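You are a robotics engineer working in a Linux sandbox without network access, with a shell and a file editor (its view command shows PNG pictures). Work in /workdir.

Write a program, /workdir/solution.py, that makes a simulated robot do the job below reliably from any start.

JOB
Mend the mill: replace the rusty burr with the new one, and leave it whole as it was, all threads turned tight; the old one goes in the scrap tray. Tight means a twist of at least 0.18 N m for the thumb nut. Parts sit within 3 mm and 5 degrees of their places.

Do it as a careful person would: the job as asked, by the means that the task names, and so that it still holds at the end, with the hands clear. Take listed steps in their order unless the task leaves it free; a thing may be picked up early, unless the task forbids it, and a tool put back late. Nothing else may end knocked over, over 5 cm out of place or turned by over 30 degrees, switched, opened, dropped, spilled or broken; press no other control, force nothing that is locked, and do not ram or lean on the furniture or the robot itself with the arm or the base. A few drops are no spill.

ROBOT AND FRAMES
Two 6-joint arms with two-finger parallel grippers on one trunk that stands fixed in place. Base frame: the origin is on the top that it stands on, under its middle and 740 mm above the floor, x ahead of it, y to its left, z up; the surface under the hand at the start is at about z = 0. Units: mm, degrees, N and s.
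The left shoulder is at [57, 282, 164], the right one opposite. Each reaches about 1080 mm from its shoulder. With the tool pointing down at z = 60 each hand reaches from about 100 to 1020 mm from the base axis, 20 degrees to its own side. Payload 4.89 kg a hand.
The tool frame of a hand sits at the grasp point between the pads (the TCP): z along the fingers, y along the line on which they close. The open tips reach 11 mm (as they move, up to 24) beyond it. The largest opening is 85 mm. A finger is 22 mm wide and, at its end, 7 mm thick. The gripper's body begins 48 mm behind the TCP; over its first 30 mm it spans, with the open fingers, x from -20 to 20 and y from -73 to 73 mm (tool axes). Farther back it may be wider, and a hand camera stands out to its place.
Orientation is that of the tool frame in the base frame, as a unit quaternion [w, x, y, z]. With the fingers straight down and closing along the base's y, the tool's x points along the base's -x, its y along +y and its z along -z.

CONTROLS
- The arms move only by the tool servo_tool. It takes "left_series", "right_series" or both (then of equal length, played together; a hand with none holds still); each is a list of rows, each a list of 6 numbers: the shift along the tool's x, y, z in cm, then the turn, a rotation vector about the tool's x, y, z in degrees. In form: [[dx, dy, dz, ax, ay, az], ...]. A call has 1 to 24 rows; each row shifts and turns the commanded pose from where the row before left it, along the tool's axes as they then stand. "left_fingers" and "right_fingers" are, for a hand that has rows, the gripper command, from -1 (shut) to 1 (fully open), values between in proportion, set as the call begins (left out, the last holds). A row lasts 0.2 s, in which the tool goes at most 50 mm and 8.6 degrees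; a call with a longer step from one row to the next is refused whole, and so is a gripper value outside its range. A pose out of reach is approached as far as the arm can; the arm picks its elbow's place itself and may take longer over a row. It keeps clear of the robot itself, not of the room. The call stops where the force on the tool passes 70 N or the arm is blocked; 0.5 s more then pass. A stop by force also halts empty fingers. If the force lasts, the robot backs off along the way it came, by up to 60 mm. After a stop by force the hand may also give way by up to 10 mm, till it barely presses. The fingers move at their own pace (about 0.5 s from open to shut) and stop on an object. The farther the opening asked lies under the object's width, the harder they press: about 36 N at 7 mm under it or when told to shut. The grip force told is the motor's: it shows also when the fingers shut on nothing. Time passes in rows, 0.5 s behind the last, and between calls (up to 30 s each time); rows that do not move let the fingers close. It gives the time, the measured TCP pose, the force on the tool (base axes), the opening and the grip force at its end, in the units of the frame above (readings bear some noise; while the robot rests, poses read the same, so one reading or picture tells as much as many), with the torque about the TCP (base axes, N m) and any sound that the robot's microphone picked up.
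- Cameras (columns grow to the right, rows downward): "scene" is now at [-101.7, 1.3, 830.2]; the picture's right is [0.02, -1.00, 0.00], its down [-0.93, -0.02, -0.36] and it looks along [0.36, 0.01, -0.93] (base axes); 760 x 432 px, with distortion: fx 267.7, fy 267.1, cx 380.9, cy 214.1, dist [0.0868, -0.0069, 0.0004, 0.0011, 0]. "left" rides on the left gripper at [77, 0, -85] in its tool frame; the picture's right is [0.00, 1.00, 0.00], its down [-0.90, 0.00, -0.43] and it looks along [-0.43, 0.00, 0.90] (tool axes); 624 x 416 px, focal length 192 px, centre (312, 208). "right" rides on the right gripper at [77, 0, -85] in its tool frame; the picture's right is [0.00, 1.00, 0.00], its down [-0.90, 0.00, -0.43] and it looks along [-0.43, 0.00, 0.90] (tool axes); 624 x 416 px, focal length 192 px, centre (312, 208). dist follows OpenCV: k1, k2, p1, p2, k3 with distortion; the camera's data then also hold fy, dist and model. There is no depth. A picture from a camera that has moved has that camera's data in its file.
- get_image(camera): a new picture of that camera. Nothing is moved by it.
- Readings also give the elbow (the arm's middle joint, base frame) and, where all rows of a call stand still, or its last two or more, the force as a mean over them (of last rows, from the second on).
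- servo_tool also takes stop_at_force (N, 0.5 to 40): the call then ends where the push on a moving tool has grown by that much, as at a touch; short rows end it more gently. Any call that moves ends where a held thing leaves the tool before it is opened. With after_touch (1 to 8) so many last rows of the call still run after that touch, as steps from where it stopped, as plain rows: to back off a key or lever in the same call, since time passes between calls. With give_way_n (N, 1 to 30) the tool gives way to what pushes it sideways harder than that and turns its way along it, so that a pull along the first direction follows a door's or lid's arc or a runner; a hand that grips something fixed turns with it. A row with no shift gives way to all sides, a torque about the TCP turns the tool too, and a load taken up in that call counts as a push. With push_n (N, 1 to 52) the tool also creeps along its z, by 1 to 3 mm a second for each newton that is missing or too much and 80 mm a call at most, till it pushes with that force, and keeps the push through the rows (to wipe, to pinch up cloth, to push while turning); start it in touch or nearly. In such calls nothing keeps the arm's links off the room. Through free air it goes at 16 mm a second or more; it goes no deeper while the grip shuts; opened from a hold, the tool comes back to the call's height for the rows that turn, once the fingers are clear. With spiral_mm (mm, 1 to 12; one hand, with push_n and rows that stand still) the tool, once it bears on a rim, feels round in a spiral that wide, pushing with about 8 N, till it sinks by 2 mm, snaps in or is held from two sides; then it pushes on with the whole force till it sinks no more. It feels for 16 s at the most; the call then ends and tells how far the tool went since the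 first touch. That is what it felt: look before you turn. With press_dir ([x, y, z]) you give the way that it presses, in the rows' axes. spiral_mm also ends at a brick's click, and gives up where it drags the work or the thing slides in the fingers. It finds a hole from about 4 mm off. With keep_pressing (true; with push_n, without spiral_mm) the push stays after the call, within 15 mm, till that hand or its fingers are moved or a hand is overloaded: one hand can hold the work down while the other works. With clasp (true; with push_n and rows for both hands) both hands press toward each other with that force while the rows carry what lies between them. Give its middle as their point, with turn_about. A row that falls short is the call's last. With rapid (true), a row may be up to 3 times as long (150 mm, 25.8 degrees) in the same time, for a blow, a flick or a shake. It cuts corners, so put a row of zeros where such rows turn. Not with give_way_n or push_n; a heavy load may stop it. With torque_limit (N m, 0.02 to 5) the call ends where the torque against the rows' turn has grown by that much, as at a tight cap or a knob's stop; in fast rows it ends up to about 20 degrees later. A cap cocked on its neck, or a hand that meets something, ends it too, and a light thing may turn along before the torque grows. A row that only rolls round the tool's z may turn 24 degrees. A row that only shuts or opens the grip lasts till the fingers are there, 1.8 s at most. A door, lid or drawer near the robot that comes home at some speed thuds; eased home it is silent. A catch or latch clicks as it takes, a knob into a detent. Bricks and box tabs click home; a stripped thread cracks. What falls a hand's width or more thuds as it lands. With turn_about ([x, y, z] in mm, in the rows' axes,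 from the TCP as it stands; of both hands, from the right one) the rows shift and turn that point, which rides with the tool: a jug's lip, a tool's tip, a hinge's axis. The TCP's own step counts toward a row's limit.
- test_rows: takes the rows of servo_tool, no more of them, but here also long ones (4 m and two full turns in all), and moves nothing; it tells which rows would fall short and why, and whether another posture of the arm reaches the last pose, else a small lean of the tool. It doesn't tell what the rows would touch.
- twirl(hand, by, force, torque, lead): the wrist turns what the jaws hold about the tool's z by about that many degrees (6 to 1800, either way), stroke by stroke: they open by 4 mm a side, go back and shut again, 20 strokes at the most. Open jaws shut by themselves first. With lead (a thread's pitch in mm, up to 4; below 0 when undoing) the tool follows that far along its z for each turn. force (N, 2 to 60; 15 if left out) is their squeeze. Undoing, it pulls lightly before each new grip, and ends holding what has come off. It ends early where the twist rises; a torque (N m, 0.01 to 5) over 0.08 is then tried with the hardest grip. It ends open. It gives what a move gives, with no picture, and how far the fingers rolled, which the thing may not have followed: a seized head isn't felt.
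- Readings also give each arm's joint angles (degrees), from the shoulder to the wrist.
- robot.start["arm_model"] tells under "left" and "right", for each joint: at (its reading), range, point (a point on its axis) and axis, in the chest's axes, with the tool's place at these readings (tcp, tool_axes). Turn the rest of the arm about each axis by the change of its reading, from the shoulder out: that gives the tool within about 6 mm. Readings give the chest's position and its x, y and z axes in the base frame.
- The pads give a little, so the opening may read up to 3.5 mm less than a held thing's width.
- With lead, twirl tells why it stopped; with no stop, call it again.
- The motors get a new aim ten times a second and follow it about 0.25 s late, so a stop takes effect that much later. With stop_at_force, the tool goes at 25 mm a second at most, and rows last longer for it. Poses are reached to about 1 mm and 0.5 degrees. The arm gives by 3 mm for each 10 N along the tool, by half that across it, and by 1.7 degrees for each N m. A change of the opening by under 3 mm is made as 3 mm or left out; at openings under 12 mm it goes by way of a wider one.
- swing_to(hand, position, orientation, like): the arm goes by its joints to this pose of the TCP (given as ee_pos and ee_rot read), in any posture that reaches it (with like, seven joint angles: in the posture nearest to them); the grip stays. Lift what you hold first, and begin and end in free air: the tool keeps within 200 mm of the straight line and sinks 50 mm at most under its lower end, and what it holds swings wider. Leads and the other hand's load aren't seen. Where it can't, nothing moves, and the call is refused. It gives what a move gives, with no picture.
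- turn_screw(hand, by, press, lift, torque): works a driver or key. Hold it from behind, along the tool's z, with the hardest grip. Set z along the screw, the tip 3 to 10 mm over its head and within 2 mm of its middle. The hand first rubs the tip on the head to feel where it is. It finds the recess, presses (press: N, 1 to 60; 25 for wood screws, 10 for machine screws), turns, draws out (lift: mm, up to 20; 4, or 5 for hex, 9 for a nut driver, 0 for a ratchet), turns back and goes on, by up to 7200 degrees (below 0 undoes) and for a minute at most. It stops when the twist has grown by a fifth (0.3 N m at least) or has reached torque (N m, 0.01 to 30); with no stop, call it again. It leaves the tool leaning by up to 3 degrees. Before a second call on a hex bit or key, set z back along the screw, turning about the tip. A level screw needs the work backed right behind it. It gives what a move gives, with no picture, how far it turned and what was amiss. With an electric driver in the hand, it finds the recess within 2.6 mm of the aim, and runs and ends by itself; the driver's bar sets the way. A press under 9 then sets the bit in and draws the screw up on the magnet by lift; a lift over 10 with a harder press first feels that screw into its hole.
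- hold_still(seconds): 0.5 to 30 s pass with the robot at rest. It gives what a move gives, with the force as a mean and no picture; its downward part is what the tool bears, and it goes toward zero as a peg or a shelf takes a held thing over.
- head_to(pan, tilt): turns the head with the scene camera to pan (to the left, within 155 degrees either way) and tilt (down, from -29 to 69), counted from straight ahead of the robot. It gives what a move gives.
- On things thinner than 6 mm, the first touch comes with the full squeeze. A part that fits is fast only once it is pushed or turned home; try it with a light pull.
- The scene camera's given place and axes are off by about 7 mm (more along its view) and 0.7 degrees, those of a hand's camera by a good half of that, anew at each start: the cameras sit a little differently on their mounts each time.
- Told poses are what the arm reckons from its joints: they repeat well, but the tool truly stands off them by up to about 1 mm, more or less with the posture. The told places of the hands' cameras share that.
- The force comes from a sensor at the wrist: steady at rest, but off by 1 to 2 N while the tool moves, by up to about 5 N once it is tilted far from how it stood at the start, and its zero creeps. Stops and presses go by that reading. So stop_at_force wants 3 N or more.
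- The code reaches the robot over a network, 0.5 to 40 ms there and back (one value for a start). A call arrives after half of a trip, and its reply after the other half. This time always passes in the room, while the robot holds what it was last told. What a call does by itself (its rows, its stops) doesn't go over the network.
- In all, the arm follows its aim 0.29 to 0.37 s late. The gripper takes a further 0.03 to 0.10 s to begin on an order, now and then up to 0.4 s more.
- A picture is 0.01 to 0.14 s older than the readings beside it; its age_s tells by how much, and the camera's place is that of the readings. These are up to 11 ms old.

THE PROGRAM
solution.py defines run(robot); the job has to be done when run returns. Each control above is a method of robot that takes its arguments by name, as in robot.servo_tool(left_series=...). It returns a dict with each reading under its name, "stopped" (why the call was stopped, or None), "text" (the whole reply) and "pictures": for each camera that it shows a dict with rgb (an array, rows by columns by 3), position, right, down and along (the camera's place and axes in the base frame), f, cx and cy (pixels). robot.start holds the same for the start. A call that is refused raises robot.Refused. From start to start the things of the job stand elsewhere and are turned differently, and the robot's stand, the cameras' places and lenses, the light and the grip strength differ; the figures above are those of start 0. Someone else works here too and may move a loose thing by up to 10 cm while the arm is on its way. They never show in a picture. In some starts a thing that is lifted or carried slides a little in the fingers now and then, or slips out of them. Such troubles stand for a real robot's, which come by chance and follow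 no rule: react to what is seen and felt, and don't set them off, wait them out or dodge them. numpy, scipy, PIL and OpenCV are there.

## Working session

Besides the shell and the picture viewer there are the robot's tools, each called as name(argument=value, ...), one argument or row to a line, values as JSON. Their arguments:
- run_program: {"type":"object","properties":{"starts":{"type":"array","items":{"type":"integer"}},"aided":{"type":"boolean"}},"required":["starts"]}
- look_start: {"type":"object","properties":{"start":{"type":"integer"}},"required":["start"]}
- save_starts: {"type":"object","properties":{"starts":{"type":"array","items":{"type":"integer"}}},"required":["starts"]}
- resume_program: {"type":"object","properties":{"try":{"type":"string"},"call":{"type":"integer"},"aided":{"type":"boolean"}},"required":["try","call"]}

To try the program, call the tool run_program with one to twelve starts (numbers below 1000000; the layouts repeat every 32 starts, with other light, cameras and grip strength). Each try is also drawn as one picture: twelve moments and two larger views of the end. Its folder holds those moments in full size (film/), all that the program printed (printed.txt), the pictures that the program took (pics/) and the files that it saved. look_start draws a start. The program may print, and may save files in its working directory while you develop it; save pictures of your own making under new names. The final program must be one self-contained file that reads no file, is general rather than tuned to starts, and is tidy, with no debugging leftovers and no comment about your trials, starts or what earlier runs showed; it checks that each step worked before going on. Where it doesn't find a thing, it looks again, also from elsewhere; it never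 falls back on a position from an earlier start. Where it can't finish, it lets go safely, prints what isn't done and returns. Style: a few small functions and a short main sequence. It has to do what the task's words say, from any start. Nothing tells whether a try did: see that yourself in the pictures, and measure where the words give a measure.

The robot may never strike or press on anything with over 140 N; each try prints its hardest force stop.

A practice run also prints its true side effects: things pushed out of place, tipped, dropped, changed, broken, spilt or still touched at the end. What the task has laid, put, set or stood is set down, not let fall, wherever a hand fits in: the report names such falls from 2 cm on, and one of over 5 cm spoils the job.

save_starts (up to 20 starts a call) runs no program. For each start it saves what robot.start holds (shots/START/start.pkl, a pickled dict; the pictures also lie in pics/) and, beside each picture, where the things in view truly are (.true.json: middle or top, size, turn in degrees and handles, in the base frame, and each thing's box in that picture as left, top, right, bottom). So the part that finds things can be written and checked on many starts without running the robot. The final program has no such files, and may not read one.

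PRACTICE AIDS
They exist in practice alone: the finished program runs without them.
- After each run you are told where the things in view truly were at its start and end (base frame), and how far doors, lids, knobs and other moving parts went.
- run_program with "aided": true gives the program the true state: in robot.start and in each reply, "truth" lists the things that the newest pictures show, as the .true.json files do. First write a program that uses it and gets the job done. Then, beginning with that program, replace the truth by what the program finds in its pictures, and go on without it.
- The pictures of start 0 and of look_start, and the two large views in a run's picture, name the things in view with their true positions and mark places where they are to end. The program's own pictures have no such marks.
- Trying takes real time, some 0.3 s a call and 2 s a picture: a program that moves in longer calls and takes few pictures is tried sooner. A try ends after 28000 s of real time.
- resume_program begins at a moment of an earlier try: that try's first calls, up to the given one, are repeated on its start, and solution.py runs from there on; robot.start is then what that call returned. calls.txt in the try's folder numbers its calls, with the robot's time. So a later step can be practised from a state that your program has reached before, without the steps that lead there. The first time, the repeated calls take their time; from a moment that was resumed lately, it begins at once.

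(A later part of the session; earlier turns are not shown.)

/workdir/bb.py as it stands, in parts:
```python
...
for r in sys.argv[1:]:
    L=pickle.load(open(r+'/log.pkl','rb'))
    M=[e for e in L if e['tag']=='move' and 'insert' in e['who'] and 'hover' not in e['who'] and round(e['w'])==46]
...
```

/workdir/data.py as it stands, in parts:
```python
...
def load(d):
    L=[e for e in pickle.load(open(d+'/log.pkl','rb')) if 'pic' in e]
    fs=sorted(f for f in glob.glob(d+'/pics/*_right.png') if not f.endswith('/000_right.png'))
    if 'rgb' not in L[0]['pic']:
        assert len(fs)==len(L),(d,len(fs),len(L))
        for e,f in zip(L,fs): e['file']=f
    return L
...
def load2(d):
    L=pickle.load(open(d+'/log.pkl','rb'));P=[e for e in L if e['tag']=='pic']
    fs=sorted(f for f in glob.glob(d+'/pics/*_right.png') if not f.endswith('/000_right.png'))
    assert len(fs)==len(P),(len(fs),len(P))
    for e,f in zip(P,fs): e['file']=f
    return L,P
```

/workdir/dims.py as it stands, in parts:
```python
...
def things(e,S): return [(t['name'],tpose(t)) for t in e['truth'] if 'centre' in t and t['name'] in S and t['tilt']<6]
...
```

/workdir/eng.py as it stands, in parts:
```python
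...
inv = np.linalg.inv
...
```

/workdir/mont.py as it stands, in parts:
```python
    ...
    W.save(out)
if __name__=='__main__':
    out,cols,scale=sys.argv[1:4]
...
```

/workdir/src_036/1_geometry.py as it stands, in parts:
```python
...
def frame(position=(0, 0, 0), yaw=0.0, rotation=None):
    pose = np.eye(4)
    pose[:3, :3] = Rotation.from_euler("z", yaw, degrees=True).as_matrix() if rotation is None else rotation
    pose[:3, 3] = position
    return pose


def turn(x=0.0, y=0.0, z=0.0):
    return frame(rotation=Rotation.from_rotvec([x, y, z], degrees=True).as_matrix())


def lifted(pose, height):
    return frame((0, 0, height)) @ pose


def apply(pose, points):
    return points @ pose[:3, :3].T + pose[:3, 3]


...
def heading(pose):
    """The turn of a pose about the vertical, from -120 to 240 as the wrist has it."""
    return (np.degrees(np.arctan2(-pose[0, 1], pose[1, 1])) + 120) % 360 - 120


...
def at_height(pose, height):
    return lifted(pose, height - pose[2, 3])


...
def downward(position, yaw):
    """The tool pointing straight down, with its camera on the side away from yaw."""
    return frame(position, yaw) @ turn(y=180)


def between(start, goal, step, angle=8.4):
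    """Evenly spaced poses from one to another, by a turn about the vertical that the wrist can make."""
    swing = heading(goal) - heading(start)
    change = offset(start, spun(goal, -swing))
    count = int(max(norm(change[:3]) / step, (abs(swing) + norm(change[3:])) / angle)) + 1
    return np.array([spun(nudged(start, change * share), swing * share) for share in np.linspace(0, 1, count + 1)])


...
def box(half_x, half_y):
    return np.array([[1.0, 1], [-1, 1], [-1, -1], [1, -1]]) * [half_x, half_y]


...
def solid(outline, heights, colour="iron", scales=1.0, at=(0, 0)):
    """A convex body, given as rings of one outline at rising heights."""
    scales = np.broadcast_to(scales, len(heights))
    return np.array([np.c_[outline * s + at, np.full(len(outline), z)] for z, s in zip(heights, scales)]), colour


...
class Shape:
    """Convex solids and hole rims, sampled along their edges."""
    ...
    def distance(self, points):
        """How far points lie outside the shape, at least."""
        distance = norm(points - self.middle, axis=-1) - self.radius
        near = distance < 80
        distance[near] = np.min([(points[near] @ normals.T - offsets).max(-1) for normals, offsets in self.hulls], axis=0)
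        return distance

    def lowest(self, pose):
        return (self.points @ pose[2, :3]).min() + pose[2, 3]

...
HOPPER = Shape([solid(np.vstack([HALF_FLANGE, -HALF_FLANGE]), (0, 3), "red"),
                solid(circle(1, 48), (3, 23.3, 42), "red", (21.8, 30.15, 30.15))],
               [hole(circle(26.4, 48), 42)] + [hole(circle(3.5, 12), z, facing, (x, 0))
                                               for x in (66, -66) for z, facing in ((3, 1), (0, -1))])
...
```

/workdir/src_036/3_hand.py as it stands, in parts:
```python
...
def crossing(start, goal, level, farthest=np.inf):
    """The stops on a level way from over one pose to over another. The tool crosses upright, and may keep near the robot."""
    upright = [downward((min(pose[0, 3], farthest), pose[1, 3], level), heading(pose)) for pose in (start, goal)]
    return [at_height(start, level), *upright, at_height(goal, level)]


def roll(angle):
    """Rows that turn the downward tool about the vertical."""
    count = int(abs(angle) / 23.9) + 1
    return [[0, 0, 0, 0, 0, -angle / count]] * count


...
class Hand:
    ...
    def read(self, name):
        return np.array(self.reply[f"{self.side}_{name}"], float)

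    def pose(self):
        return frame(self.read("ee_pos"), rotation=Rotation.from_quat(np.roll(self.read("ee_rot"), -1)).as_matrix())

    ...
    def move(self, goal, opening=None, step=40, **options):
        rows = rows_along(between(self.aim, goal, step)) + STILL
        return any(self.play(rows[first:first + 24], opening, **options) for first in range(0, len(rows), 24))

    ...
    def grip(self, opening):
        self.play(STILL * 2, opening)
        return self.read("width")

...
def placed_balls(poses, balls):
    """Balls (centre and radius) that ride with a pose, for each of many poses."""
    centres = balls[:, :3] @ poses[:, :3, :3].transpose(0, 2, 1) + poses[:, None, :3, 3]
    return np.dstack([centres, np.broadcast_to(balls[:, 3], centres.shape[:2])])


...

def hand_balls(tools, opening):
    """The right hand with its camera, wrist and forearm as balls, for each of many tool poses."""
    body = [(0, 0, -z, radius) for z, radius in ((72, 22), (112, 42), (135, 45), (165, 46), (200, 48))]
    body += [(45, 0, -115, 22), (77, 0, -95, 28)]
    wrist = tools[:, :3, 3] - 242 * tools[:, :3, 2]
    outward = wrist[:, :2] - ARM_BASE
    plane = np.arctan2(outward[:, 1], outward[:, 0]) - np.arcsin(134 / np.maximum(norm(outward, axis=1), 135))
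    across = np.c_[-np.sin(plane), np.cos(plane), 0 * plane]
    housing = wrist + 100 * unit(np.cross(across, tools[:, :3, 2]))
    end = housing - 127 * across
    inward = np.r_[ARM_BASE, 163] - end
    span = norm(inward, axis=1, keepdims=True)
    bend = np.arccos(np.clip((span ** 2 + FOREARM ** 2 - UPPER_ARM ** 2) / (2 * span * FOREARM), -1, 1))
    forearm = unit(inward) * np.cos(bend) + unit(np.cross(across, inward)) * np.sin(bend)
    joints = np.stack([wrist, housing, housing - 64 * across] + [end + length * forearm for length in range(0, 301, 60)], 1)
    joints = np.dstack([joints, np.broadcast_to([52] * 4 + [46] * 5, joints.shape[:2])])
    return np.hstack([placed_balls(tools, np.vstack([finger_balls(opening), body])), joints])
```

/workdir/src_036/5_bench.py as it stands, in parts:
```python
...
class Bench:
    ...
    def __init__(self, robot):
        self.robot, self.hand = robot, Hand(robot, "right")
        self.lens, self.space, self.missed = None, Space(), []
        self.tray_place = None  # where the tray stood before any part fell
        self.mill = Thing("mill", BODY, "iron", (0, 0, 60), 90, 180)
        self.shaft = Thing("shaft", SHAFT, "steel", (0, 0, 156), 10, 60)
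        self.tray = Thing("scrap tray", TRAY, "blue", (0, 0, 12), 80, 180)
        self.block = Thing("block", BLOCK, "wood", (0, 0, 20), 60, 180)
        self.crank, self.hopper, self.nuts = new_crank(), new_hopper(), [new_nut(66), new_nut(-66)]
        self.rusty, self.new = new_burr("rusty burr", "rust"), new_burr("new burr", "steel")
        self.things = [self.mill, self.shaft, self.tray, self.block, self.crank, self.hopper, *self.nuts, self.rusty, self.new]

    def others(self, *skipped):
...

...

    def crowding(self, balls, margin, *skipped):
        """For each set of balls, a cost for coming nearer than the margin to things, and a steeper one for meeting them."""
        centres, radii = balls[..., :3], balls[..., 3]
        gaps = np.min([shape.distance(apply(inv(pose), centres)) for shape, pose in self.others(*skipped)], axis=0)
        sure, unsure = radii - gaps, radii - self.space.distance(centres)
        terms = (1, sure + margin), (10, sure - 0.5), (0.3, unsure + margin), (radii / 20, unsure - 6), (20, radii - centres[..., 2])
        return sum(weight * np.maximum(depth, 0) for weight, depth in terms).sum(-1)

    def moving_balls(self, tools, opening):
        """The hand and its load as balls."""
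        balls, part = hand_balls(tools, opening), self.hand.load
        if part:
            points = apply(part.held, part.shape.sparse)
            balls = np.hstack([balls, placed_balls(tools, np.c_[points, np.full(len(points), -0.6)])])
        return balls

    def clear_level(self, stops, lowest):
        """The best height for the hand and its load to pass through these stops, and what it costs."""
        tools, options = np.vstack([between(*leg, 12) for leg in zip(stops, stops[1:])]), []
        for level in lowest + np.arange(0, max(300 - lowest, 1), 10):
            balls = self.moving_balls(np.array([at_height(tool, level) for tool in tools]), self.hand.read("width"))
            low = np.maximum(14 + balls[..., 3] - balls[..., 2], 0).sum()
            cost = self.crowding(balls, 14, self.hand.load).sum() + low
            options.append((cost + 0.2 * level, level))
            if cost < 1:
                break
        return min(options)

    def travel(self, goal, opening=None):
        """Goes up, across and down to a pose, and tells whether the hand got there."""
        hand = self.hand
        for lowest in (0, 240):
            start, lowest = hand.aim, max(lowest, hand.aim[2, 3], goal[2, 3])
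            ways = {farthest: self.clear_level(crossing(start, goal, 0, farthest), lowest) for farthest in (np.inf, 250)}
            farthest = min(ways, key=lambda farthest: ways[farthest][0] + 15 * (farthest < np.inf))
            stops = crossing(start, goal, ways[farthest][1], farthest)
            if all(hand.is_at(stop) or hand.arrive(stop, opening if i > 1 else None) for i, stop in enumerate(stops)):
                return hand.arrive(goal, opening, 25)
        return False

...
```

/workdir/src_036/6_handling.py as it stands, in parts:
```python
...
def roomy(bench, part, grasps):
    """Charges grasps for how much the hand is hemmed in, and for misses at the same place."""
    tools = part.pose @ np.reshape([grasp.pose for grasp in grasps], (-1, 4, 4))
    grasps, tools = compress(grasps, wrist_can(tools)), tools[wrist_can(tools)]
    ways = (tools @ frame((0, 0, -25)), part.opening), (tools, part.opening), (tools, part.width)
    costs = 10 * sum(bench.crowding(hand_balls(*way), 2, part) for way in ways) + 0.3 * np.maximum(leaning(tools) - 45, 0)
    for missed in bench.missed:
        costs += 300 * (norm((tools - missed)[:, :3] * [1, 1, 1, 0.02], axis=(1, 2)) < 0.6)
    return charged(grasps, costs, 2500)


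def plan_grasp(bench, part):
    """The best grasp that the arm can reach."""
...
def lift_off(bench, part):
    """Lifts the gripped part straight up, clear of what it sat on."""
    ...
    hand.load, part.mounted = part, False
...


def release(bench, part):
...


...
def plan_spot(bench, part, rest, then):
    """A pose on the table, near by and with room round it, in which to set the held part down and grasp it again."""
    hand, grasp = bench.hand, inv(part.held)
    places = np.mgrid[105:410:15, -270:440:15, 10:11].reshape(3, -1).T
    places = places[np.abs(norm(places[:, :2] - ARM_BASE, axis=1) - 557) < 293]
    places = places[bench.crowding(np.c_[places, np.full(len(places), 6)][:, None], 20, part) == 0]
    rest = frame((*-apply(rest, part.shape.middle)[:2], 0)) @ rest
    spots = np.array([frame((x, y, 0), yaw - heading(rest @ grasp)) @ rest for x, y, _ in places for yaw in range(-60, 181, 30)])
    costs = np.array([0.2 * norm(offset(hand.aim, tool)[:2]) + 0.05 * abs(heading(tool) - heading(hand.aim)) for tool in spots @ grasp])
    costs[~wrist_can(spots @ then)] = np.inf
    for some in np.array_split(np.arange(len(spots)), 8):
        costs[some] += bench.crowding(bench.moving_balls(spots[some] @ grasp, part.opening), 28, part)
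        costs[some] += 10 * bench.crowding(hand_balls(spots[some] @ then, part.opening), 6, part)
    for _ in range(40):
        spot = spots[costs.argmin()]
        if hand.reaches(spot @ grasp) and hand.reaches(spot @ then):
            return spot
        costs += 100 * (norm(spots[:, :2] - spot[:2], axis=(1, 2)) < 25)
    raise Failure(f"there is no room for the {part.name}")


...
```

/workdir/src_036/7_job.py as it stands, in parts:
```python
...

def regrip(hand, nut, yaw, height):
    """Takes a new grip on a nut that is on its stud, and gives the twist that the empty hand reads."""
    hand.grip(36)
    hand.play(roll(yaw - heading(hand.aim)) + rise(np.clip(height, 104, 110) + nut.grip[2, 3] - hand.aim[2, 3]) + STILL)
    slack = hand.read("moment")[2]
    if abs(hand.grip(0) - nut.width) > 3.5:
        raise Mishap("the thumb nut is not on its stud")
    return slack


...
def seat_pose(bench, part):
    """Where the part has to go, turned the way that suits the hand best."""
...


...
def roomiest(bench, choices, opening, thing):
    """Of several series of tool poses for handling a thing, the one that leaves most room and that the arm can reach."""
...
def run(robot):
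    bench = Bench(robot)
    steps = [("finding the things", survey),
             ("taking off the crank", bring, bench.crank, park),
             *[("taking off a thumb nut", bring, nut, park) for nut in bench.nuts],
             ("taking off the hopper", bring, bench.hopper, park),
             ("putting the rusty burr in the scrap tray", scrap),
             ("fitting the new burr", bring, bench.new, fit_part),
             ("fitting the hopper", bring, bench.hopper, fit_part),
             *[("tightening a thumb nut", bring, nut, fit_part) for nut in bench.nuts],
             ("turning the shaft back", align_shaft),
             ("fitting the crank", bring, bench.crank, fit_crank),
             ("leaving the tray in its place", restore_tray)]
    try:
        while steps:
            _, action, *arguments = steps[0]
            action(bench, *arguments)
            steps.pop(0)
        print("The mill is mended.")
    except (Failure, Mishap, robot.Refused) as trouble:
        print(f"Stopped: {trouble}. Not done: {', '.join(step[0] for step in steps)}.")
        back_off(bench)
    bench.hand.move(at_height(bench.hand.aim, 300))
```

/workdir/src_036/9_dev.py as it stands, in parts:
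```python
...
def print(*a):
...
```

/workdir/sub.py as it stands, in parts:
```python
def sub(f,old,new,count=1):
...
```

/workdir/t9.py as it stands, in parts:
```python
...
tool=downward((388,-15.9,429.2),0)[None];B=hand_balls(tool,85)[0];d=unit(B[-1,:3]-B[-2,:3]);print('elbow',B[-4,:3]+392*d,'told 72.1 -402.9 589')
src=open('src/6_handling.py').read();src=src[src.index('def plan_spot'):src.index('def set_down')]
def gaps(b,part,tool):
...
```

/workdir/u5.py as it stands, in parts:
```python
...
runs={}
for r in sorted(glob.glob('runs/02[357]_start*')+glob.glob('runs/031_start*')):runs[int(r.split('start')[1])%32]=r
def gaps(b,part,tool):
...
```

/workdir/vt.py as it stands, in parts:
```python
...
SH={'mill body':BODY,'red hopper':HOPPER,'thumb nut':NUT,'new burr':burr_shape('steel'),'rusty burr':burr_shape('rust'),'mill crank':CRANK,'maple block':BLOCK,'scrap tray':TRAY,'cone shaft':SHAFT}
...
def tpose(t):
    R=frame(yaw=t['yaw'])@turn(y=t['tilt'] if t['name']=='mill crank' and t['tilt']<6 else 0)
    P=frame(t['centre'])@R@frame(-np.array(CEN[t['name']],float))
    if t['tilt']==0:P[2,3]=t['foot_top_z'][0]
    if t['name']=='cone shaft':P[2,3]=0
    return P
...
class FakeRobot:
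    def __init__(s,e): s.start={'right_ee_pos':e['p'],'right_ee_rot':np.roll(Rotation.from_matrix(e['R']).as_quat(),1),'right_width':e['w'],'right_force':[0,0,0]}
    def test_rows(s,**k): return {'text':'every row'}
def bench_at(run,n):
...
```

```bash
cd /workdir && cat > sim.py <<'E'
"""Kinematic dry run of all carrying, scored against the true leaflet and other true things."""
from vt import *
import os
class Kin:
    Refused=RuntimeError
    def __init__(s,b): s.b=b;s.P=b.hand.pose();s.w=85.;s.rec=[];s.tag=''
    def test_rows(s,**k): return {'text':'every row'}
    def servo_tool(s,right_series,right_fingers=None,**o):
        if right_fingers is not None: s.w=max((right_fingers+1)*42.5,s.floor)
        for r in right_series:
            N=s.P@frame(10*np.array(r[:3]))@turn(*r[3:])
            for T in between(s.P,N,10)[1:]: s.rec.append((s.tag,s.b.moving_balls(T[None],s.w)[0],s.b.others(s.b.hand.load,*s.skip)))
            s.P=N
        return {'right_ee_pos':s.P[:3,3],'right_ee_rot':np.roll(Rotation.from_matrix(s.P[:3,:3]).as_quat(),1),'right_width':s.w,'right_force':[0,0,0],'stopped':None,'text':''}
def truth_shapes(P):
    seen={}
    for p in P[:6]:
        for t in p['truth']:
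            if t['name'] not in SH and 'centre' in t: seen[t['name'],tuple(t['centre'])]=t
    out=[]
    for t in seen.values():
        a,b,h=t['size'];z0,z1=t['foot_top_z']
        if t['name']=='leaflet': rings=np.array([np.c_[box(a/2,b/2),[0]*4],np.c_[box(a/2,1),[h]*4]]);sh=Shape([(rings,'iron')],spacing=50)
        elif t['tilt']>45: sh=Shape([solid(box(h/2,b/2),(z0,z1))],spacing=50)
        else: sh=Shape([solid(box(a/2,b/2),(z0,z1))],spacing=50)
        out.append((t['name'],sh,frame((*t['centre'][:2],0),t['yaw'])))
    return out
def dry(run):
    L,P=load2(run);S=[p for p in P if 'survey' in p['who']]
    b,_,_=bench_at(run,P[len(S)]['n']);k=Kin(b);b.robot=b.hand.robot=k;k.floor=0;k.skip=();h=b.hand;spots=[]
    def get(part,mounted):
        part.mounted=mounted;g=plan_grasp(b,part);k.tag='to '+part.name;T=part.pose@g.pose
        b.travel(T@frame((0,0,-45)),part.opening);k.skip=(part,);h.move(T);k.floor=part.width;h.grip(0);part.held=inv(g.pose);k.tag='with '+part.name;lift_off(b,part);k.skip=()
        return g
    def put(part,goal):
        b.travel(lifted(goal,18));h.move(goal);k.floor=0;k.skip=(part,);release(b,part);k.skip=();part.parked=True
    if hasattr(b,'reserved'): reserve(b)
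    for part in (b.crank,*b.nuts,b.hopper):
        get(part,True);sp=choose(b,part) if 'choose' in globals() else plan_spot(b,part,np.eye(4),inv(part.held));goal=sp@inv(part.held);put(part,goal)
        n=len(k.rec)-8;B=k.rec[n][1]
        spots.append('%s(%d,%d,y%d)'%(part.name[0],*goal[:2,3].round(),round(heading(goal))))
    get(b.rusty,True);height=-b.rusty.shape.lowest(downward((0,0,0),0)@b.rusty.held)
    goal,=roomiest(b,[[lifted(b.tray.pose,4)@downward((0,0,height),y)] for y in range(0,360,90)],64,b.rusty);put(b.rusty,goal)
    for part in (b.new,b.hopper,*b.nuts,b.crank):
        g=get(part,False)
        if g.rest is not None: spots.append('REGRIP '+part.name)
        goal=seat_pose(b,part)@inv(part.held);b.travel(lifted(goal,max(172-part.seat[2,3],25)));h.move(goal);k.floor=0;release(b,part)
    T=truth_shapes(P);worst={}
    for tag,B,oth in k.rec:
        for name,sh,p in T:
            d=sh.distance(apply(inv(p),B[:,:3]))-B[:,3];key='leaf' if name=='leaflet' else 'other'
            if d.min()<worst.get(key,(99,))[0]: worst[key]=(round(d.min()),tag,int(d.argmin()))
    return spots,worst
if __name__=='__main__':
    runs={}
    for r in sorted(glob.glob('runs/02[357]_start*')+glob.glob('runs/03[158]_start*')):
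        if os.path.exists(r+'/log.pkl'): runs[int(r.split('start')[1])%32]=r
    sel=[runs[n] for n in sorted(runs)[int(sys.argv[1])::2]] if sys.argv[1] in '01' else ['runs/'+a for a in sys.argv[1:]]
    for r in sel:
        t=time.time()
        try: s,w=dry(r);print(int(r.split('start')[1])%32,r[5:],*s,w,'%.0fs'%(time.time()-t),flush=True)
        except Failure as e: print(r,'FAIL',e,flush=True)
E
python3 sim.py 038_start149
```

```text
21 038_start149 c(105,-67,y90) t(270,-255,y60) t(255,165,y0) h(345,-270,y60) {'leaf': (-20, 'with hopper', 48), 'other': (8, 'with hopper', 217)} 25s
```

```bash
cd /workdir && (OMP_NUM_THREADS=1 python3 sim.py 0 > sim0.txt 2>&1 & OMP_NUM_THREADS=1 python3 sim.py 1 > sim1.txt 2>&1; wait); cat sim0.txt sim1.txt | sort -n | tee sim_base.txt | cut -d' ' -f1,3-
```

```text
0 c(105,-112,y90) t(345,-120,y30) t(255,195,y120) h(405,-180,y90) {'leaf': (16, 'with thumb nut', 35), 'other': (71, 'to new burr', 38)} 25s
1 c(252,49,y150) t(120,-105,y90) t(270,120,y60) h(255,-60,y120) {'leaf': (28, 'with thumb nut', 40), 'other': (62, 'to new burr', 38)} 33s
2 c(139,-57,y60) t(165,-120,y150) t(315,225,y0) h(375,-120,y120) {'leaf': (0, 'to hopper', 28), 'other': (28, 'with hopper', 42)} 27s
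3 c(314,-21,y90) t(120,-90,y180) t(375,60,y150) h(375,-90,y180) {'leaf': (28, 'with thumb nut', 40), 'other': (66, 'to new burr', 38)} 27s
4 c(330,-82,y90) t(135,-105,y90) t(210,345,y90) h(390,-210,y90) {'leaf': (27, 'with crank', 31), 'other': (91, 'with hopper', 217)} 23s
5 c(86,-102,y120) t(300,-150,y0) t(300,195,y120) h(330,-225,y60) {'leaf': (19, 'with thumb nut', 34), 'other': (44, 'with hopper', 219)} 21s
6 c(315,-52,y90) t(105,-75,y180) t(405,-90,y90) h(390,-180,y30) {'leaf': (8, 'with thumb nut', 31), 'other': (16, 'with hopper', 28)} 23s
7 c(120,-112,y90) t(255,-45,y150) t(270,165,y90) h(390,-195,y120) {'leaf': (17, 'to hopper', 29), 'other': (61, 'to new burr', 38)} 26s
8 c(285,-7,y90) t(180,15,y90) t(150,135,y0) h(345,-150,y0) {'leaf': (23, 'with hopper', 50), 'other': (87, 'to hopper', 28)} 33s
9 c(120,-67,y90) t(270,-15,y120) t(300,225,y0) h(330,-210,y30) {'leaf': (13, 'with hopper', 49), 'other': (81, 'with hopper', 219)} 29s
10 c(105,-82,y90) t(255,-240,y90) t(240,405,y90) h(345,375,y150) {'leaf': (10, 'to hopper', 42), 'other': (53, 'with thumb nut', 38)} 26s
11 c(267,-56,y150) t(240,-150,y0) t(270,195,y0) h(270,-225,y60) {'leaf': (28, 'with thumb nut', 42), 'other': (82, 'to thumb nut', 42)} 26s
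12 c(153,-11,y30) t(165,-90,y60) t(180,195,y60) h(405,-135,y120) {'leaf': (3, 'to hopper', 28), 'other': (64, 'to new burr', 38)} 29s
13 c(105,-112,y90) t(285,-90,y90) t(270,90,y180) h(345,-150,y90) {'leaf': (26, 'with thumb nut', 38), 'other': (80, 'to new burr', 38)} 30s
14 c(153,-41,y30) t(315,-90,y60) t(330,285,y30) h(330,-225,y90) {'leaf': (23, 'with hopper', 26), 'other': (28, 'with hopper', 39)} 28s
15 c(158,120,y0) t(345,-90,y90) t(180,210,y180) h(135,-60,y90) {'leaf': (29, 'to thumb nut', 39), 'other': (78, 'to new burr', 38)} 32s
16 c(282,109,y150) t(150,-15,y60) t(315,240,y-30) h(285,0,y120) {'leaf': (28, 'with crank', 41), 'other': (62, 'to new burr', 38)} 30s
17 c(165,-112,y90) t(105,-75,y150) t(330,135,y180) h(345,255,y90) {'leaf': (20, 'with thumb nut', 38), 'other': (40, 'with hopper', 39)} 29s
18 c(124,-102,y60) t(330,-105,y90) t(315,75,y180) h(405,-195,y120) {'leaf': (25, 'with thumb nut', 38), 'other': (75, 'to new burr', 38)} 28s
19 c(263,60,y0) t(285,-30,y30) t(315,-90,y90) h(225,-165,y60) {'leaf': (5, 'to thumb nut', 16), 'other': (28, 'with hopper', 28)} 26s
20 c(105,-82,y90) t(240,-45,y90) t(270,195,y-30) h(285,-240,y90) {'leaf': (10, 'to thumb nut', 31), 'other': (20, 'with hopper', 218)} 29s
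21 c(105,-67,y90) t(270,-255,y60) t(255,165,y0) h(345,-270,y60) {'leaf': (-20, 'with hopper', 48), 'other': (8, 'with hopper', 217)} 27s
22 c(300,-67,y90) t(105,-120,y120) t(285,120,y180) h(300,-225,y30) {'leaf': (16, 'with thumb nut', 38), 'other': (66, 'with hopper', 28)} 29s
24 c(297,19,y150) t(135,-120,y90) t(315,90,y60) h(375,-240,y90) {'leaf': (25, 'with hopper', 61), 'other': (29, 'to hopper', 39)} 29s
25 c(165,-52,y90) t(105,-75,y180) t(300,255,y120) h(360,-180,y90) {'leaf': (20, 'with hopper', 68), 'other': (51, 'with hopper', 212)} 31s
26 c(120,-82,y90) t(315,-105,y60) t(270,195,y90) h(330,-195,y30) {'leaf': (25, 'with hopper', 48), 'other': (96, 'with hopper', 219)} 28s
27 c(135,-112,y90) t(270,-15,y150) t(270,105,y150) h(225,375,y30) {'leaf': (20, 'with thumb nut', 38), 'other': (70, 'to new burr', 38)} 28s
29 c(315,-52,y90) t(135,-30,y90) t(135,135,y0) h(405,-120,y120) {'leaf': (12, 'to hopper', 28)} 31s
30 c(282,-26,y150) t(105,-90,y90) t(330,30,y30) h(360,-165,y60) {'leaf': (25, 'with hopper', 50), 'other': (63, 'to new burr', 38)} 30s
31 c(312,139,y150) t(120,-75,y120) t(345,60,y60) h(345,-45,y60) {'leaf': (28, 'with crank', 110), 'other': (90, 'to new burr', 38)} 30s
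```

```bash
cd /workdir && python3 - <<'E'
from sub import sub
sub('5_bench.py','''        terms = (1, sure + margin), (10, sure - 0.5), (0.3, unsure + margin), (radii / 20, unsure - 6), (20, radii - centres[..., 2])
        return sum(weight * np.maximum(depth, 0) for weight, depth in terms).sum(-1)
''','''        doubt = (5, unsure + 10) if wary else (radii / 20, unsure - 6)
        terms = (1, sure + margin), (10, sure - 0.5), (0.3, unsure + margin), doubt, (20, radii - centres[..., 2])
        return sum(weight * np.maximum(depth, 0) for weight, depth in terms).sum(-1)
''')
sub('5_bench.py','''    def crowding(self, balls, margin, *skipped):
        """For each set of balls, a cost for coming nearer than the margin to things, and a steeper one for meeting them."""
''','''    def crowding(self, balls, margin, skipped, wary=True):
        """For each set of balls, a cost for coming nearer than the margin to things, and a steeper one for meeting them.

        Where there is a choice, space that has not been seen empty is shunned like a thing.
        """
''')
sub('5_bench.py','in self.others(*skipped)], axis=0)\n        sure','in self.others(skipped)], axis=0)\n        sure')
sub('6_handling.py','bench.crowding(hand_balls(*way), 2, part)','bench.crowding(hand_balls(*way), 2, part, wary=False)')
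sub('6_handling.py','bench.crowding(hand_balls(spots[some] @ then, part.opening), 6, part)','bench.crowding(hand_balls(spots[some] @ then, part.opening), 6, part, wary=False)')
sub('5_bench.py','''    def clear_level(self, stops, lowest):''','''    def clear_level(self, stops, lowest, opening=None):''')
sub('5_bench.py','''        tools, options = np.vstack([between(*leg, 12) for leg in zip(stops, stops[1:])]), []
''','''        tools, options = np.vstack([between(*leg, 12) for leg in zip(stops, stops[1:])]), []
        opening = max(self.hand.read("width"), opening or 0)
''')
sub('5_bench.py','for tool in tools]), self.hand.read("width"))','for tool in tools]), opening)')
sub('5_bench.py','self.clear_level(crossing(start, goal, 0, farthest), lowest) for','self.clear_level(crossing(start, goal, 0, farthest), lowest, opening) for')
s=open('sim.py').read()
s=s.replace("    T=truth_shapes(P);worst={}\n","    T=truth_shapes(P);worst={'z':[int(max(B[0,2] for tag,B,_ in k.rec if tag=='with '+n)+11) for n in ('crank','thumb nut','hopper','new burr')]}\n")
s=s.replace("glob.glob('runs/02[357]_start*')+","glob.glob('runs/029_start2[38]')+glob.glob('runs/02[357]_start*')+")
open('sim.py','w').write(s)
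E
grep -n "crowding" src/*.py | cut -c1-170; (OMP_NUM_THREADS=1 python3 sim.py 038_start149 038_start117 & OMP_NUM_THREADS=1 python3 sim.py 038_start85 038_start181; wait)
```

```text
src/5_bench.py:36:    def crowding(self, balls, margin, skipped, wary=True):
src/5_bench.py:63:            cost = self.crowding(balls, 14, self.hand.load).sum() + low
src/6_handling.py:85:    costs = 10 * sum(bench.crowding(hand_balls(*way), 2, part, wary=False) for way in ways) + 0.3 * np.maximum(leaning(tools) - 45, 0)
src/6_handling.py:177:    places = places[bench.crowding(np.c_[places, np.full(len(places), 6)][:, None], 20, part) == 0]
src/6_handling.py:183:        costs[some] += bench.crowding(bench.moving_balls(spots[some] @ grasp, part.opening), 28, part)
src/6_handling.py:184:        costs[some] += 10 * bench.crowding(hand_balls(spots[some] @ then, part.opening), 6, part, wary=False)
src/7_job.py:247:        return bench.crowding(hand_balls(tools, opening), 15, thing).sum() + 0.1 * abs(heading(tools[0]) - 120)
21 038_start85 c(105,-67,y90) t(270,-255,y60) t(240,180,y0) h(300,390,y90) {'z': [210, 191, 215, 221], 'leaf': (-5, 'with hopper', 42), 'other': (40, 'with thumb nut', 30)} 25s
21 038_start149 c(105,-67,y90) t(270,-255,y60) t(240,180,y0) h(225,-210,y60) {'z': [210, 191, 215, 221], 'leaf': (14, 'to thumb nut', 27), 'other': (40, 'with thumb nut', 30)} 25s
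21 038_start181 c(105,-67,y90) t(270,-255,y60) t(240,180,y0) h(225,-210,y60) {'z': [210, 191, 215, 221], 'leaf': (14, 'to thumb nut', 27), 'other': (40, 'with thumb nut', 30)} 26s
21 038_start117 c(105,-67,y90) t(285,-270,y60) t(240,180,y0) h(240,-225,y90) {'z': [210, 191, 215, 221], 'leaf': (-1, 'to hopper', 28), 'other': (29, 'to thumb nut', 29)} 26s
```

```bash
cd /workdir && python3 - <<'E'
from sub import sub
sub('5_bench.py','''        doubt = (5, unsure + 10) if wary else (radii / 20, unsure - 6)
        terms = (1, sure + margin), (10, sure - 0.5), (0.3, unsure + margin), doubt, (20, radii - centres[..., 2])
        return sum(weight * np.maximum(depth, 0) for weight, depth in terms).sum(-1)
''','''        terms = (1, sure + margin), (10, sure - 0.5), (0.3, unsure + margin), (radii / 20, unsure - 6), (20, radii - centres[..., 2])
        cost = sum(weight * np.maximum(depth, 0) for weight, depth in terms).sum(-1)
        return cost + wariness * np.maximum(unsure.max(-1) + 14, 0) ** 2
''')
sub('5_bench.py','skipped, wary=True):','skipped, wariness):')
sub('5_bench.py','Where there is a choice, space that has not been seen empty is shunned like a thing.','The wariness weighs the closest pass by space that was not seen empty, where a light card would give way unfelt.')
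sub('5_bench.py','self.crowding(balls, 14, self.hand.load).sum()','self.crowding(balls, 14, self.hand.load, 1).sum()')
sub('6_handling.py','2, part, wary=False)','2, part, 0.02)')
sub('6_handling.py','6, part, wary=False)','6, part, 0.5)')
sub('6_handling.py','[:, None], 20, part) == 0]','[:, None], 20, part, 0) == 0]')
sub('6_handling.py','part.opening), 28, part)','part.opening), 28, part, 10)')
sub('7_job.py','opening), 15, thing).sum()','opening), 15, thing, 0.5).sum()')
E
(OMP_NUM_THREADS=1 python3 sim.py 038_start149 038_start117 & OMP_NUM_THREADS=1 python3 sim.py 038_start85 038_start181; wait)
```

```text
21 038_start149 c(105,-67,y90) t(270,-255,y60) t(240,180,y0) h(225,-210,y60) {'z': [210, 191, 215, 221], 'leaf': (16, 'with hopper', 51), 'other': (40, 'with thumb nut', 30)} 26s
21 038_start85 c(105,-67,y90) t(270,-255,y60) t(240,180,y0) h(225,-210,y60) {'z': [210, 191, 215, 221], 'leaf': (16, 'with hopper', 51), 'other': (40, 'with thumb nut', 30)} 26s
21 038_start181 c(105,-67,y90) t(270,-255,y60) t(240,180,y0) h(225,-210,y60) {'z': [210, 191, 215, 221], 'leaf': (16, 'with hopper', 51), 'other': (40, 'with thumb nut', 30)} 27s
21 038_start117 c(105,-67,y90) t(255,-30,y0) t(240,180,y0) h(255,405,y120) {'z': [210, 191, 215, 221], 'leaf': (13, 'with hopper', 42)} 27s
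```

```bash
cd /workdir && (OMP_NUM_THREADS=1 python3 sim.py 0 > sim0.txt 2>&1 & OMP_NUM_THREADS=1 python3 sim.py 1 > sim1.txt 2>&1; wait); cat sim0.txt sim1.txt | sort -n | cut -d' ' -f1,3- | sed "s/'//g; s/, other.*//; s/thumb //"
```

```text
0 c(105,-112,y90) t(345,-120,y30) t(255,195,y120) h(405,-180,y90) {z: [210, 191, 215, 221], leaf: (16, with nut, 35)
1 c(252,49,y150) t(120,-105,y90) t(270,120,y60) h(255,-60,y120) {z: [210, 191, 215, 221], leaf: (28, with nut, 40)
2 c(139,-57,y60) t(165,-120,y150) t(315,300,y0) h(375,-120,y120) {z: [210, 191, 215, 221], leaf: (0, to hopper, 28)
3 c(314,-21,y90) t(120,-90,y180) t(375,60,y150) h(375,-90,y180) {z: [210, 191, 215, 221], leaf: (28, with nut, 40)
4 c(330,-82,y90) t(135,-105,y90) t(210,345,y90) h(390,-210,y90) {z: [210, 191, 215, 221], leaf: (27, with crank, 31)
5 c(86,-102,y120) t(300,-150,y0) t(300,195,y120) h(330,-225,y60) {z: [210, 191, 215, 221], leaf: (19, with nut, 34)
6 c(315,-52,y90) t(105,-75,y180) t(405,-90,y90) h(390,-180,y30) {z: [210, 231, 215, 221], leaf: (11, to hopper, 28)
7 c(120,-112,y90) t(255,-45,y150) t(270,165,y90) h(390,-195,y120) {z: [210, 191, 215, 221], leaf: (17, to hopper, 29)
8 c(285,-7,y90) t(180,15,y90) t(150,135,y0) h(345,-150,y0) {z: [210, 191, 215, 221], leaf: (23, with hopper, 50)
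9 c(120,-67,y90) t(270,-15,y120) t(300,225,y0) h(330,-210,y30) {z: [210, 191, 215, 221], leaf: (13, with hopper, 49)
10 c(105,-82,y90) t(255,-240,y90) t(240,405,y90) h(345,375,y150) {z: [210, 191, 215, 221], leaf: (10, to hopper, 42)
11 c(267,-56,y150) t(240,-150,y0) t(270,195,y0) h(270,-225,y60) {z: [210, 191, 215, 221], leaf: (28, with nut, 42)
12 c(153,-11,y30) t(165,-90,y60) t(180,195,y60) h(405,-135,y120) {z: [210, 191, 215, 221], leaf: (3, to hopper, 28)
13 c(105,-112,y90) t(285,-90,y90) t(285,120,y0) h(345,-150,y90) {z: [210, 191, 215, 221], leaf: (28, with nut, 39)
14 c(153,-41,y30) t(315,-90,y60) t(330,285,y30) h(330,-225,y90) {z: [210, 191, 215, 221], leaf: (23, with hopper, 26)
15 c(158,120,y0) t(345,-90,y90) t(180,210,y180) h(135,-60,y90) {z: [210, 191, 215, 221], leaf: (29, to nut, 39)
16 c(282,109,y150) t(150,-15,y60) t(315,240,y-30) h(285,0,y120) {z: [210, 191, 215, 221], leaf: (28, with crank, 41)
17 c(165,-112,y90) t(105,-75,y150) t(315,180,y180) h(345,255,y120) {z: [210, 191, 215, 221], leaf: (28, with nut, 42)
18 c(124,-102,y60) t(330,-105,y90) t(315,75,y180) h(405,-195,y120) {z: [210, 191, 215, 221], leaf: (25, with nut, 38)
19 c(263,60,y0) t(285,-30,y30) t(315,-90,y90) h(225,-165,y60) {z: [210, 198, 215, 221], leaf: (5, to nut, 16)
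20 c(105,-82,y90) t(240,-45,y90) t(270,195,y-30) h(285,-240,y90) {z: [210, 191, 215, 221], leaf: (24, with hopper, 57)
21 c(105,-67,y90) t(270,-255,y60) t(240,180,y0) h(225,-210,y60) {z: [210, 191, 215, 221], leaf: (16, with hopper, 51)
22 c(300,-67,y90) t(105,-120,y120) t(270,120,y180) h(300,-225,y30) {z: [210, 191, 215, 221], leaf: (28, with crank, 42)
23 c(120,-97,y90) t(285,-165,y0) t(300,210,y0) h(315,315,y60) {z: [210, 191, 215, 221], leaf: (28, to nut, 39)
24 c(297,19,y150) t(135,-120,y90) t(315,90,y60) h(375,-240,y90) {z: [210, 191, 215, 221], leaf: (25, with hopper, 61)
25 c(165,-52,y90) t(105,-75,y180) t(300,255,y120) h(360,-180,y90) {z: [210, 191, 215, 221], leaf: (20, with hopper, 68)
26 c(120,-82,y90) t(315,-105,y60) t(270,195,y90) h(330,-195,y30) {z: [210, 191, 215, 221], leaf: (25, with hopper, 48)
27 c(135,-112,y90) t(270,60,y150) t(300,120,y60) h(225,375,y30) {z: [210, 191, 215, 221], leaf: (28, with nut, 41)
28 c(252,34,y150) t(255,-75,y30) t(285,120,y120) h(315,-165,y90) {z: [210, 191, 215, 221], leaf: (16, with hopper, 50)
29 c(315,-52,y90) t(135,-30,y90) t(135,135,y0) h(405,-120,y120) {z: [210, 191, 215, 221], leaf: (12, to hopper, 28)} 25s
30 c(282,-26,y150) t(105,-90,y90) t(330,30,y30) h(360,-165,y60) {z: [210, 191, 215, 221], leaf: (25, with hopper, 50)
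31 c(312,139,y150) t(120,-75,y120) t(345,60,y60) h(345,-45,y60) {z: [210, 191, 215, 221], leaf: (28, with crank, 110)} 21s
```

```bash
cd /workdir && python3 - <<'E'
s=open('sim.py').read()
s=s.replace("worst[key]=(round(d.min()),tag,int(d.argmin()))","worst[key]=(round(d.min()),tag,int(d.argmin()))+((B[d.argmin()].round().tolist(),round((b.space.distance(B[:,:3])-B[:,3])[d.argmin()]),p[:2,3].tolist(),round(heading(p))) if os.environ.get('V') else ())")
open('sim.py','w').write(s)
E
R=$(cat sim0.txt sim1.txt | awk '$1==2||$1==12||$1==19||$1==6{print $2}'); set -- $R; (V=1 OMP_NUM_THREADS=1 python3 sim.py $1 $2 & V=1 OMP_NUM_THREADS=1 python3 sim.py $3 $4; wait) | sed "s/'//g; s/, other.*//"
```

```text
2 031_start34 c(139,-57,y60) t(165,-120,y150) t(315,300,y0) h(375,-120,y120) {z: [210, 191, 215, 221], leaf: (0, to hopper, 28, [386.0, -41.0, 188.0, 14.0], 15, [477.0, 167.0], -103)
12 031_start44 c(153,-11,y30) t(165,-90,y60) t(180,195,y60) h(405,-135,y120) {z: [210, 191, 215, 221], leaf: (3, to hopper, 28, [406.0, -50.0, 188.0, 14.0], 18, [503.0, 160.0], -104)
6 035_start70 c(315,-52,y90) t(105,-75,y180) t(405,-90,y90) h(390,-180,y30) {z: [210, 231, 215, 221], leaf: (11, to hopper, 28, [414.0, -35.0, 249.0, 14.0], 18, [444.0, 200.0], -90)
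19 035_start51 c(263,60,y0) t(285,-30,y30) t(315,-90,y90) h(225,-165,y60) {z: [210, 198, 215, 221], leaf: (5, to thumb nut, 16, [311.0, -34.0, 10.0, 4.0], 13, [424.0, 177.0], -93)
```

```bash
cd /workdir && python3 - <<'E'
from sub import sub
sub('5_bench.py','unsure.max(-1) + 14, 0)','unsure.max(-1) + 22, 0)')
sub('5_bench.py','self.hand.load, 1).sum()','self.hand.load, 0.2).sum()')
sub('6_handling.py','2, part, 0.02)','2, part, 0.007)')
sub('6_handling.py','6, part, 0.5)','6, part, 0.2)')
sub('6_handling.py','28, part, 10)','28, part, 4)')
sub('7_job.py','15, thing, 0.5)','15, thing, 0.2)')
E
(OMP_NUM_THREADS=1 python3 sim.py 0 > sim0.txt 2>&1 & OMP_NUM_THREADS=1 python3 sim.py 1 > sim1.txt 2>&1; wait); cat sim0.txt sim1.txt | sort -n | cut -d' ' -f1,3- | sed "s/'//g; s/, other.*//; s/thumb //; s/{z: .210, 191, 215, 221.,//; s/c(.*) h(/h(/"
```

```text
0 h(405,-180,y90)  leaf: (16, with nut, 35)
1 h(255,-60,y120)  leaf: (28, with nut, 40)
2 h(375,-120,y120) {z: [210, 191, 235, 221], leaf: (16, with hopper, 28)
3 h(375,-90,y180)  leaf: (28, with nut, 40)
4 h(390,-210,y90)  leaf: (27, with crank, 31)
5 h(330,-225,y60)  leaf: (19, with nut, 34)
6 h(390,-180,y30) {z: [210, 201, 215, 221], leaf: (20, to nut, 31)
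7 h(390,-195,y120)  leaf: (20, to hopper, 28)
8 h(345,-150,y0)  leaf: (23, with hopper, 50)
9 h(330,-210,y30) {z: [210, 191, 245, 221], leaf: (19, with hopper, 49)
10 h(330,375,y90)  leaf: (11, with nut, 31)
11 h(270,-225,y60)  leaf: (28, with nut, 42)
12 h(405,-135,y120) {z: [210, 191, 235, 221], leaf: (16, with hopper, 29)
13 h(345,-150,y90)  leaf: (28, with nut, 39)
14 h(330,-225,y90)  leaf: (23, with hopper, 26)
15 h(135,-60,y90)  leaf: (29, to nut, 39)
16 h(285,0,y120)  leaf: (28, with crank, 41)
17 h(345,255,y120)  leaf: (28, with nut, 42)
18 h(405,-195,y120) {z: [210, 201, 215, 221], leaf: (28, with rusty burr, 42)
19 h(225,-165,y60) {z: [210, 198, 215, 221], leaf: (14, to nut, 16)
20 h(285,-240,y90)  leaf: (24, with hopper, 57)
21 h(225,195,y30) {z: [210, 198, 215, 221], leaf: (13, with hopper, 55)
22 h(300,-225,y30)  leaf: (28, with crank, 42)
23 h(315,330,y60)  leaf: (28, to nut, 39)
24 h(375,-240,y90)  leaf: (25, with hopper, 61)
25 h(360,-180,y90)  leaf: (20, with hopper, 68)
26 h(330,-195,y30)  leaf: (25, with hopper, 48)
27 h(225,375,y30)  leaf: (28, with nut, 40)
28 h(315,-165,y90)  leaf: (16, with hopper, 50)
29 h(405,-120,y120)  leaf: (12, to hopper, 28)} 27s
30 h(360,-165,y60)  leaf: (25, with hopper, 50)} 26s
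31 h(345,-45,y60)  leaf: (28, with crank, 110)} 27s
```

```bash
cd /workdir && python3 - <<'E'
from sub import sub
sub('6_handling.py','''        costs[some] += bench.crowding(bench.moving_balls(spots[some] @ grasp, part.opening), 28, part, 4)
        costs[some] += 10 * bench.crowding(hand_balls(spots[some] @ then, part.opening), 6, part, 0.2)
''','''        placing, taking = bench.moving_balls(spots[some] @ grasp, part.opening), hand_balls(spots[some] @ then, part.opening)
        costs[some] += bench.crowding(placing, 28, part, 0) + 30 * bench.crowding(np.hstack([placing, taking]), 7, part, 0.13)
''')
s=open('sim.py').read()
s=s.replace("goal=sp@inv(part.held);put(part,goal)\n","goal=sp@inv(part.held);B=b.moving_balls(goal[None],part.opening)[0];sure=(np.min([sh.distance(apply(inv(p),B[:,:3])) for sh,p in b.others(part)],0)-B[:,3]).min();put(part,goal)\n")
s=s.replace("'%s(%d,%d,y%d)'%(part.name[0],*goal[:2,3].round(),round(heading(goal)))","'%s(%d,%d,y%d)%d'%(part.name[0],*goal[:2,3].round(),round(heading(goal)),sure)")
open('sim.py','w').write(s)
E
(OMP_NUM_THREADS=1 python3 sim.py 038_start149 038_start117 & OMP_NUM_THREADS=1 python3 sim.py 038_start85 038_start181; wait) | sed "s/'//g; s/, other.*//; s/thumb //"
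```

```text
21 038_start149 c(105,-67,y90)18 t(270,-255,y60)38 t(255,-30,y0)13 h(225,-210,y60)0 {z: [210, 198, 215, 221], leaf: (16, with hopper, 51)
21 038_start85 c(105,-67,y90)18 t(270,-255,y60)38 t(255,-30,y0)12 h(255,405,y120)0 {z: [210, 198, 215, 221], leaf: (13, with hopper, 42)
21 038_start117 c(105,-67,y90)18 t(255,-30,y0)12 t(225,195,y0)6 h(285,-270,y0)60 {z: [210, 191, 265, 221], leaf: (4, with hopper, 0)
21 038_start181 c(105,-67,y90)18 t(270,-255,y60)38 t(255,-30,y0)13 h(225,-210,y60)0 {z: [210, 198, 215, 221], leaf: (16, with hopper, 51)
```

```bash
cd /workdir && (OMP_NUM_THREADS=1 timeout 570 python3 sim.py 0 > sim0.txt 2>&1 & OMP_NUM_THREADS=1 timeout 570 python3 sim.py 1 > sim1.txt 2>&1; wait); cat sim0.txt sim1.txt | sort -n | cut -d' ' -f1,3- | sed -E "s/'//g; s/, other.*//; s/thumb //; s/\{z: .[0-9, ]*.,//; s/([ct])\([-0-9,y]*\)/\1/g; s/leaf: \(([-0-9]*),.*/L\1/" | paste - - -
```

```text
0 c28 t32 t28 h(405,-180,y90)31  L16	1 c35 t29 t31 h(255,-60,y120)29  L28	2 c29 t27 t28 h(375,-120,y120)29  L16
3 c29 t32 t28 h(375,-90,y180)30  L28	4 c30 t27 t28 h(390,-210,y90)26  L27	5 c31 t28 t27 h(330,-225,y60)28  L19
6 c28 t29 t35 h(390,-180,y30)34  L20	7 c30 t27 t26 h(390,-195,y120)27  L20	8 c28 t28 t25 h(345,-150,y0)32  L23
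9 c32 t26 t20 h(330,-210,y30)30  L19	10 c34 t32 t31 h(330,375,y90)17  L11	11 c27 t30 t31 h(270,-225,y60)28  L28
12 c27 t28 t22 h(405,-135,y120)29  L16	13 c27 t32 t12 h(345,-150,y90)31  L28	14 c29 t24 t15 h(330,-225,y90)27  L23
15 c27 t29 t26 h(135,-60,y90)30  L29	16 c27 t31 t30 h(285,0,y120)32  L28	17 c29 t34 t22 h(345,255,y120)26  L28
18 c26 t25 t23 h(405,-195,y120)27  L28	19 c22 t27 t28 h(225,-165,y60)27  L14	20 c22 t24 t29 h(285,-240,y90)27  L24
21 c18 t38 t12 h(255,405,y120)0  L13	22 c28 t26 t12 h(300,-225,y30)27  L28	23 c28 t27 t25 h(315,330,y60)30  L28
24 c36 t24 t25 h(375,-240,y90)28  L25	25 c31 t28 t28 h(360,-180,y90)29  L20	26 c27 t29 t11 h(330,-195,y30)27  L25
27 c31 t24 t25 h(225,375,y30)28  L28	28 c27 t27 t28 h(315,-165,y90)27  L16	29 c32 t24 t13 h(405,-120,y120)33  L12
30 c28 t28 t19 h(360,-165,y60)26  L25	31 c29 t28 t29 h(345,-45,y60)28  L28	
```

```bash
cd /workdir && python3 - <<'E'
from sub import sub
sub('6_handling.py','np.mgrid[105:410:15, -270:440:15, 10:11]','np.mgrid[105:410:15, -315:440:15, 10:11]')
E
(OMP_NUM_THREADS=1 python3 sim.py 038_start149 038_start117 & OMP_NUM_THREADS=1 python3 sim.py 038_start85 038_start181; wait) | sed "s/'//g; s/thumb //"
```

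```text
21 038_start149 c(105,-67,y90)18 t(270,-255,y60)38 t(345,-300,y90)29 h(225,-210,y60)0 {z: [210, 268, 215, 221], leaf: (16, with hopper, 51), other: (18, with nut, 10)} 22s
21 038_start85 c(105,-67,y90)18 t(270,-255,y60)38 t(345,-300,y90)29 h(255,405,y120)0 {z: [210, 268, 215, 221], leaf: (13, with hopper, 42), other: (17, with nut, 10)} 23s
21 038_start181 c(105,-67,y90)18 t(270,-255,y60)38 t(345,-300,y90)29 h(225,-210,y60)0 {z: [210, 268, 215, 221], leaf: (16, with hopper, 51), other: (18, with nut, 10)} 24s
21 038_start117 c(105,-67,y90)18 t(345,-300,y90)137 t(255,-30,y0)12 h(285,-270,y0)6 {z: [210, 251, 265, 221], leaf: (4, with hopper, 0), other: (16, to hopper, 25)} 25s
```

```bash
cd /workdir && python3 - <<'E'
from sub import sub
sub('5_bench.py','''    def moving_balls(self, tools, opening):
        """The hand and its load as balls."""
        balls, part = hand_balls(tools, opening), self.hand.load
        if part:
            points = apply(part.held, part.shape.sparse)
            balls = np.hstack([balls, placed_balls(tools, np.c_[points, np.full(len(points), -0.6)])])
        return balls

''','')
sub('3_hand.py','def hand_balls(tools, opening):\n    """The right hand with its camera, wrist and forearm as balls, for each of many tool poses."""',
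 'def hand_balls(tools, opening, load=None):\n    """The right hand with its camera, wrist, forearm and load as balls, for each of many tool poses."""')
sub('3_hand.py','''    body += [(45, 0, -115, 22), (77, 0, -95, 28)]
''','''    body += [(45, 0, -115, 22), (77, 0, -95, 28)]
    if load:
        body += [(*point, -0.6) for point in apply(load.held, load.shape.sparse)]
''')
sub('5_bench.py','''            balls = self.moving_balls(np.array([at_height(tool, level) for tool in tools]), opening)''','''            balls = hand_balls(np.array([at_height(tool, level) for tool in tools]), opening, self.hand.load)''')
sub('6_handling.py','bench.moving_balls(spots[some] @ grasp, part.opening), hand','hand_balls(spots[some] @ grasp, part.opening, part), hand')
sub('6_handling.py','''    rest = frame((*-apply(rest''','''    if bench.hopper.mounted and bench.hopper_place is not None:
        places = places[HOPPER.distance(apply(inv(bench.hopper_place), places)) > part.shape.radius + 25]
    rest = frame((*-apply(rest''')
sub('5_bench.py','''        self.tray_place = None  # where the tray stood before any part fell
''','''        self.tray_place = None  # where the tray stood before any part fell
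        self.hopper_place = None  # where the hopper will be set down
''')
sub('7_job.py','''def regrip(hand''','''def keep_room(bench):
    """Chooses a place for the bulky hopper before the small parts take up the table."""
    hopper = bench.hopper
    hopper.held = inv(hopper.grip)
    bench.hopper_place = plan_spot(bench, hopper, np.eye(4), hopper.grip)


def regrip(hand''')
sub('7_job.py','''             ("taking off the crank",''','''             ("finding room for the parts", keep_room),
             ("taking off the crank",''')
s=open('sim.py').read()
s=s.replace("s.b.moving_balls(T[None],s.w)[0]","hand_balls(T[None],s.w,s.b.hand.load)[0]").replace("b.moving_balls(goal[None],part.opening)[0]","hand_balls(goal[None],part.opening,part)[0]")
s=s.replace("if hasattr(b,'reserved'): reserve(b)","b.hopper.mounted=True;keep_room(b);spots.append('r(%d,%d)'%tuple(b.hopper_place[:2,3].round()))")
open('sim.py','w').write(s)
E
grep -n moving_balls src/*.py; (OMP_NUM_THREADS=1 python3 sim.py 038_start149 038_start117 & OMP_NUM_THREADS=1 python3 sim.py 038_start85 038_start181; wait) | sed "s/'//g; s/thumb //"
```

```text
21 038_start85 r(105,-75) c(378,-334,y-30)139 t(105,-150,y180)26 t(255,-240,y30)21 h(105,-75,y30)14 {z: [210, 201, 215, 221], leaf: (11, to nut, 13), other: (20, with crank, 28)} 28s
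21 038_start149 r(105,-75) c(378,-334,y-30)139 t(255,-240,y30)21 t(255,-30,y0)13 h(105,-75,y30)15 {z: [210, 198, 215, 221], leaf: (12, to nut, 26), other: (10, with crank, 10)} 30s
21 038_start181 r(105,-75) c(378,-334,y-30)139 t(105,-150,y180)26 t(255,-240,y30)21 h(105,-75,y30)15 {z: [210, 201, 215, 221], leaf: (11, to nut, 13), other: (10, with crank, 10)} 33s
21 038_start117 r(105,-75) c(378,-334,y-30)138 t(105,-150,y180)26 t(255,-30,y0)12 h(105,-75,y30)15 {z: [210, 198, 215, 221], leaf: (24, to nut, 16), other: (10, with crank, 10)} 32s
```

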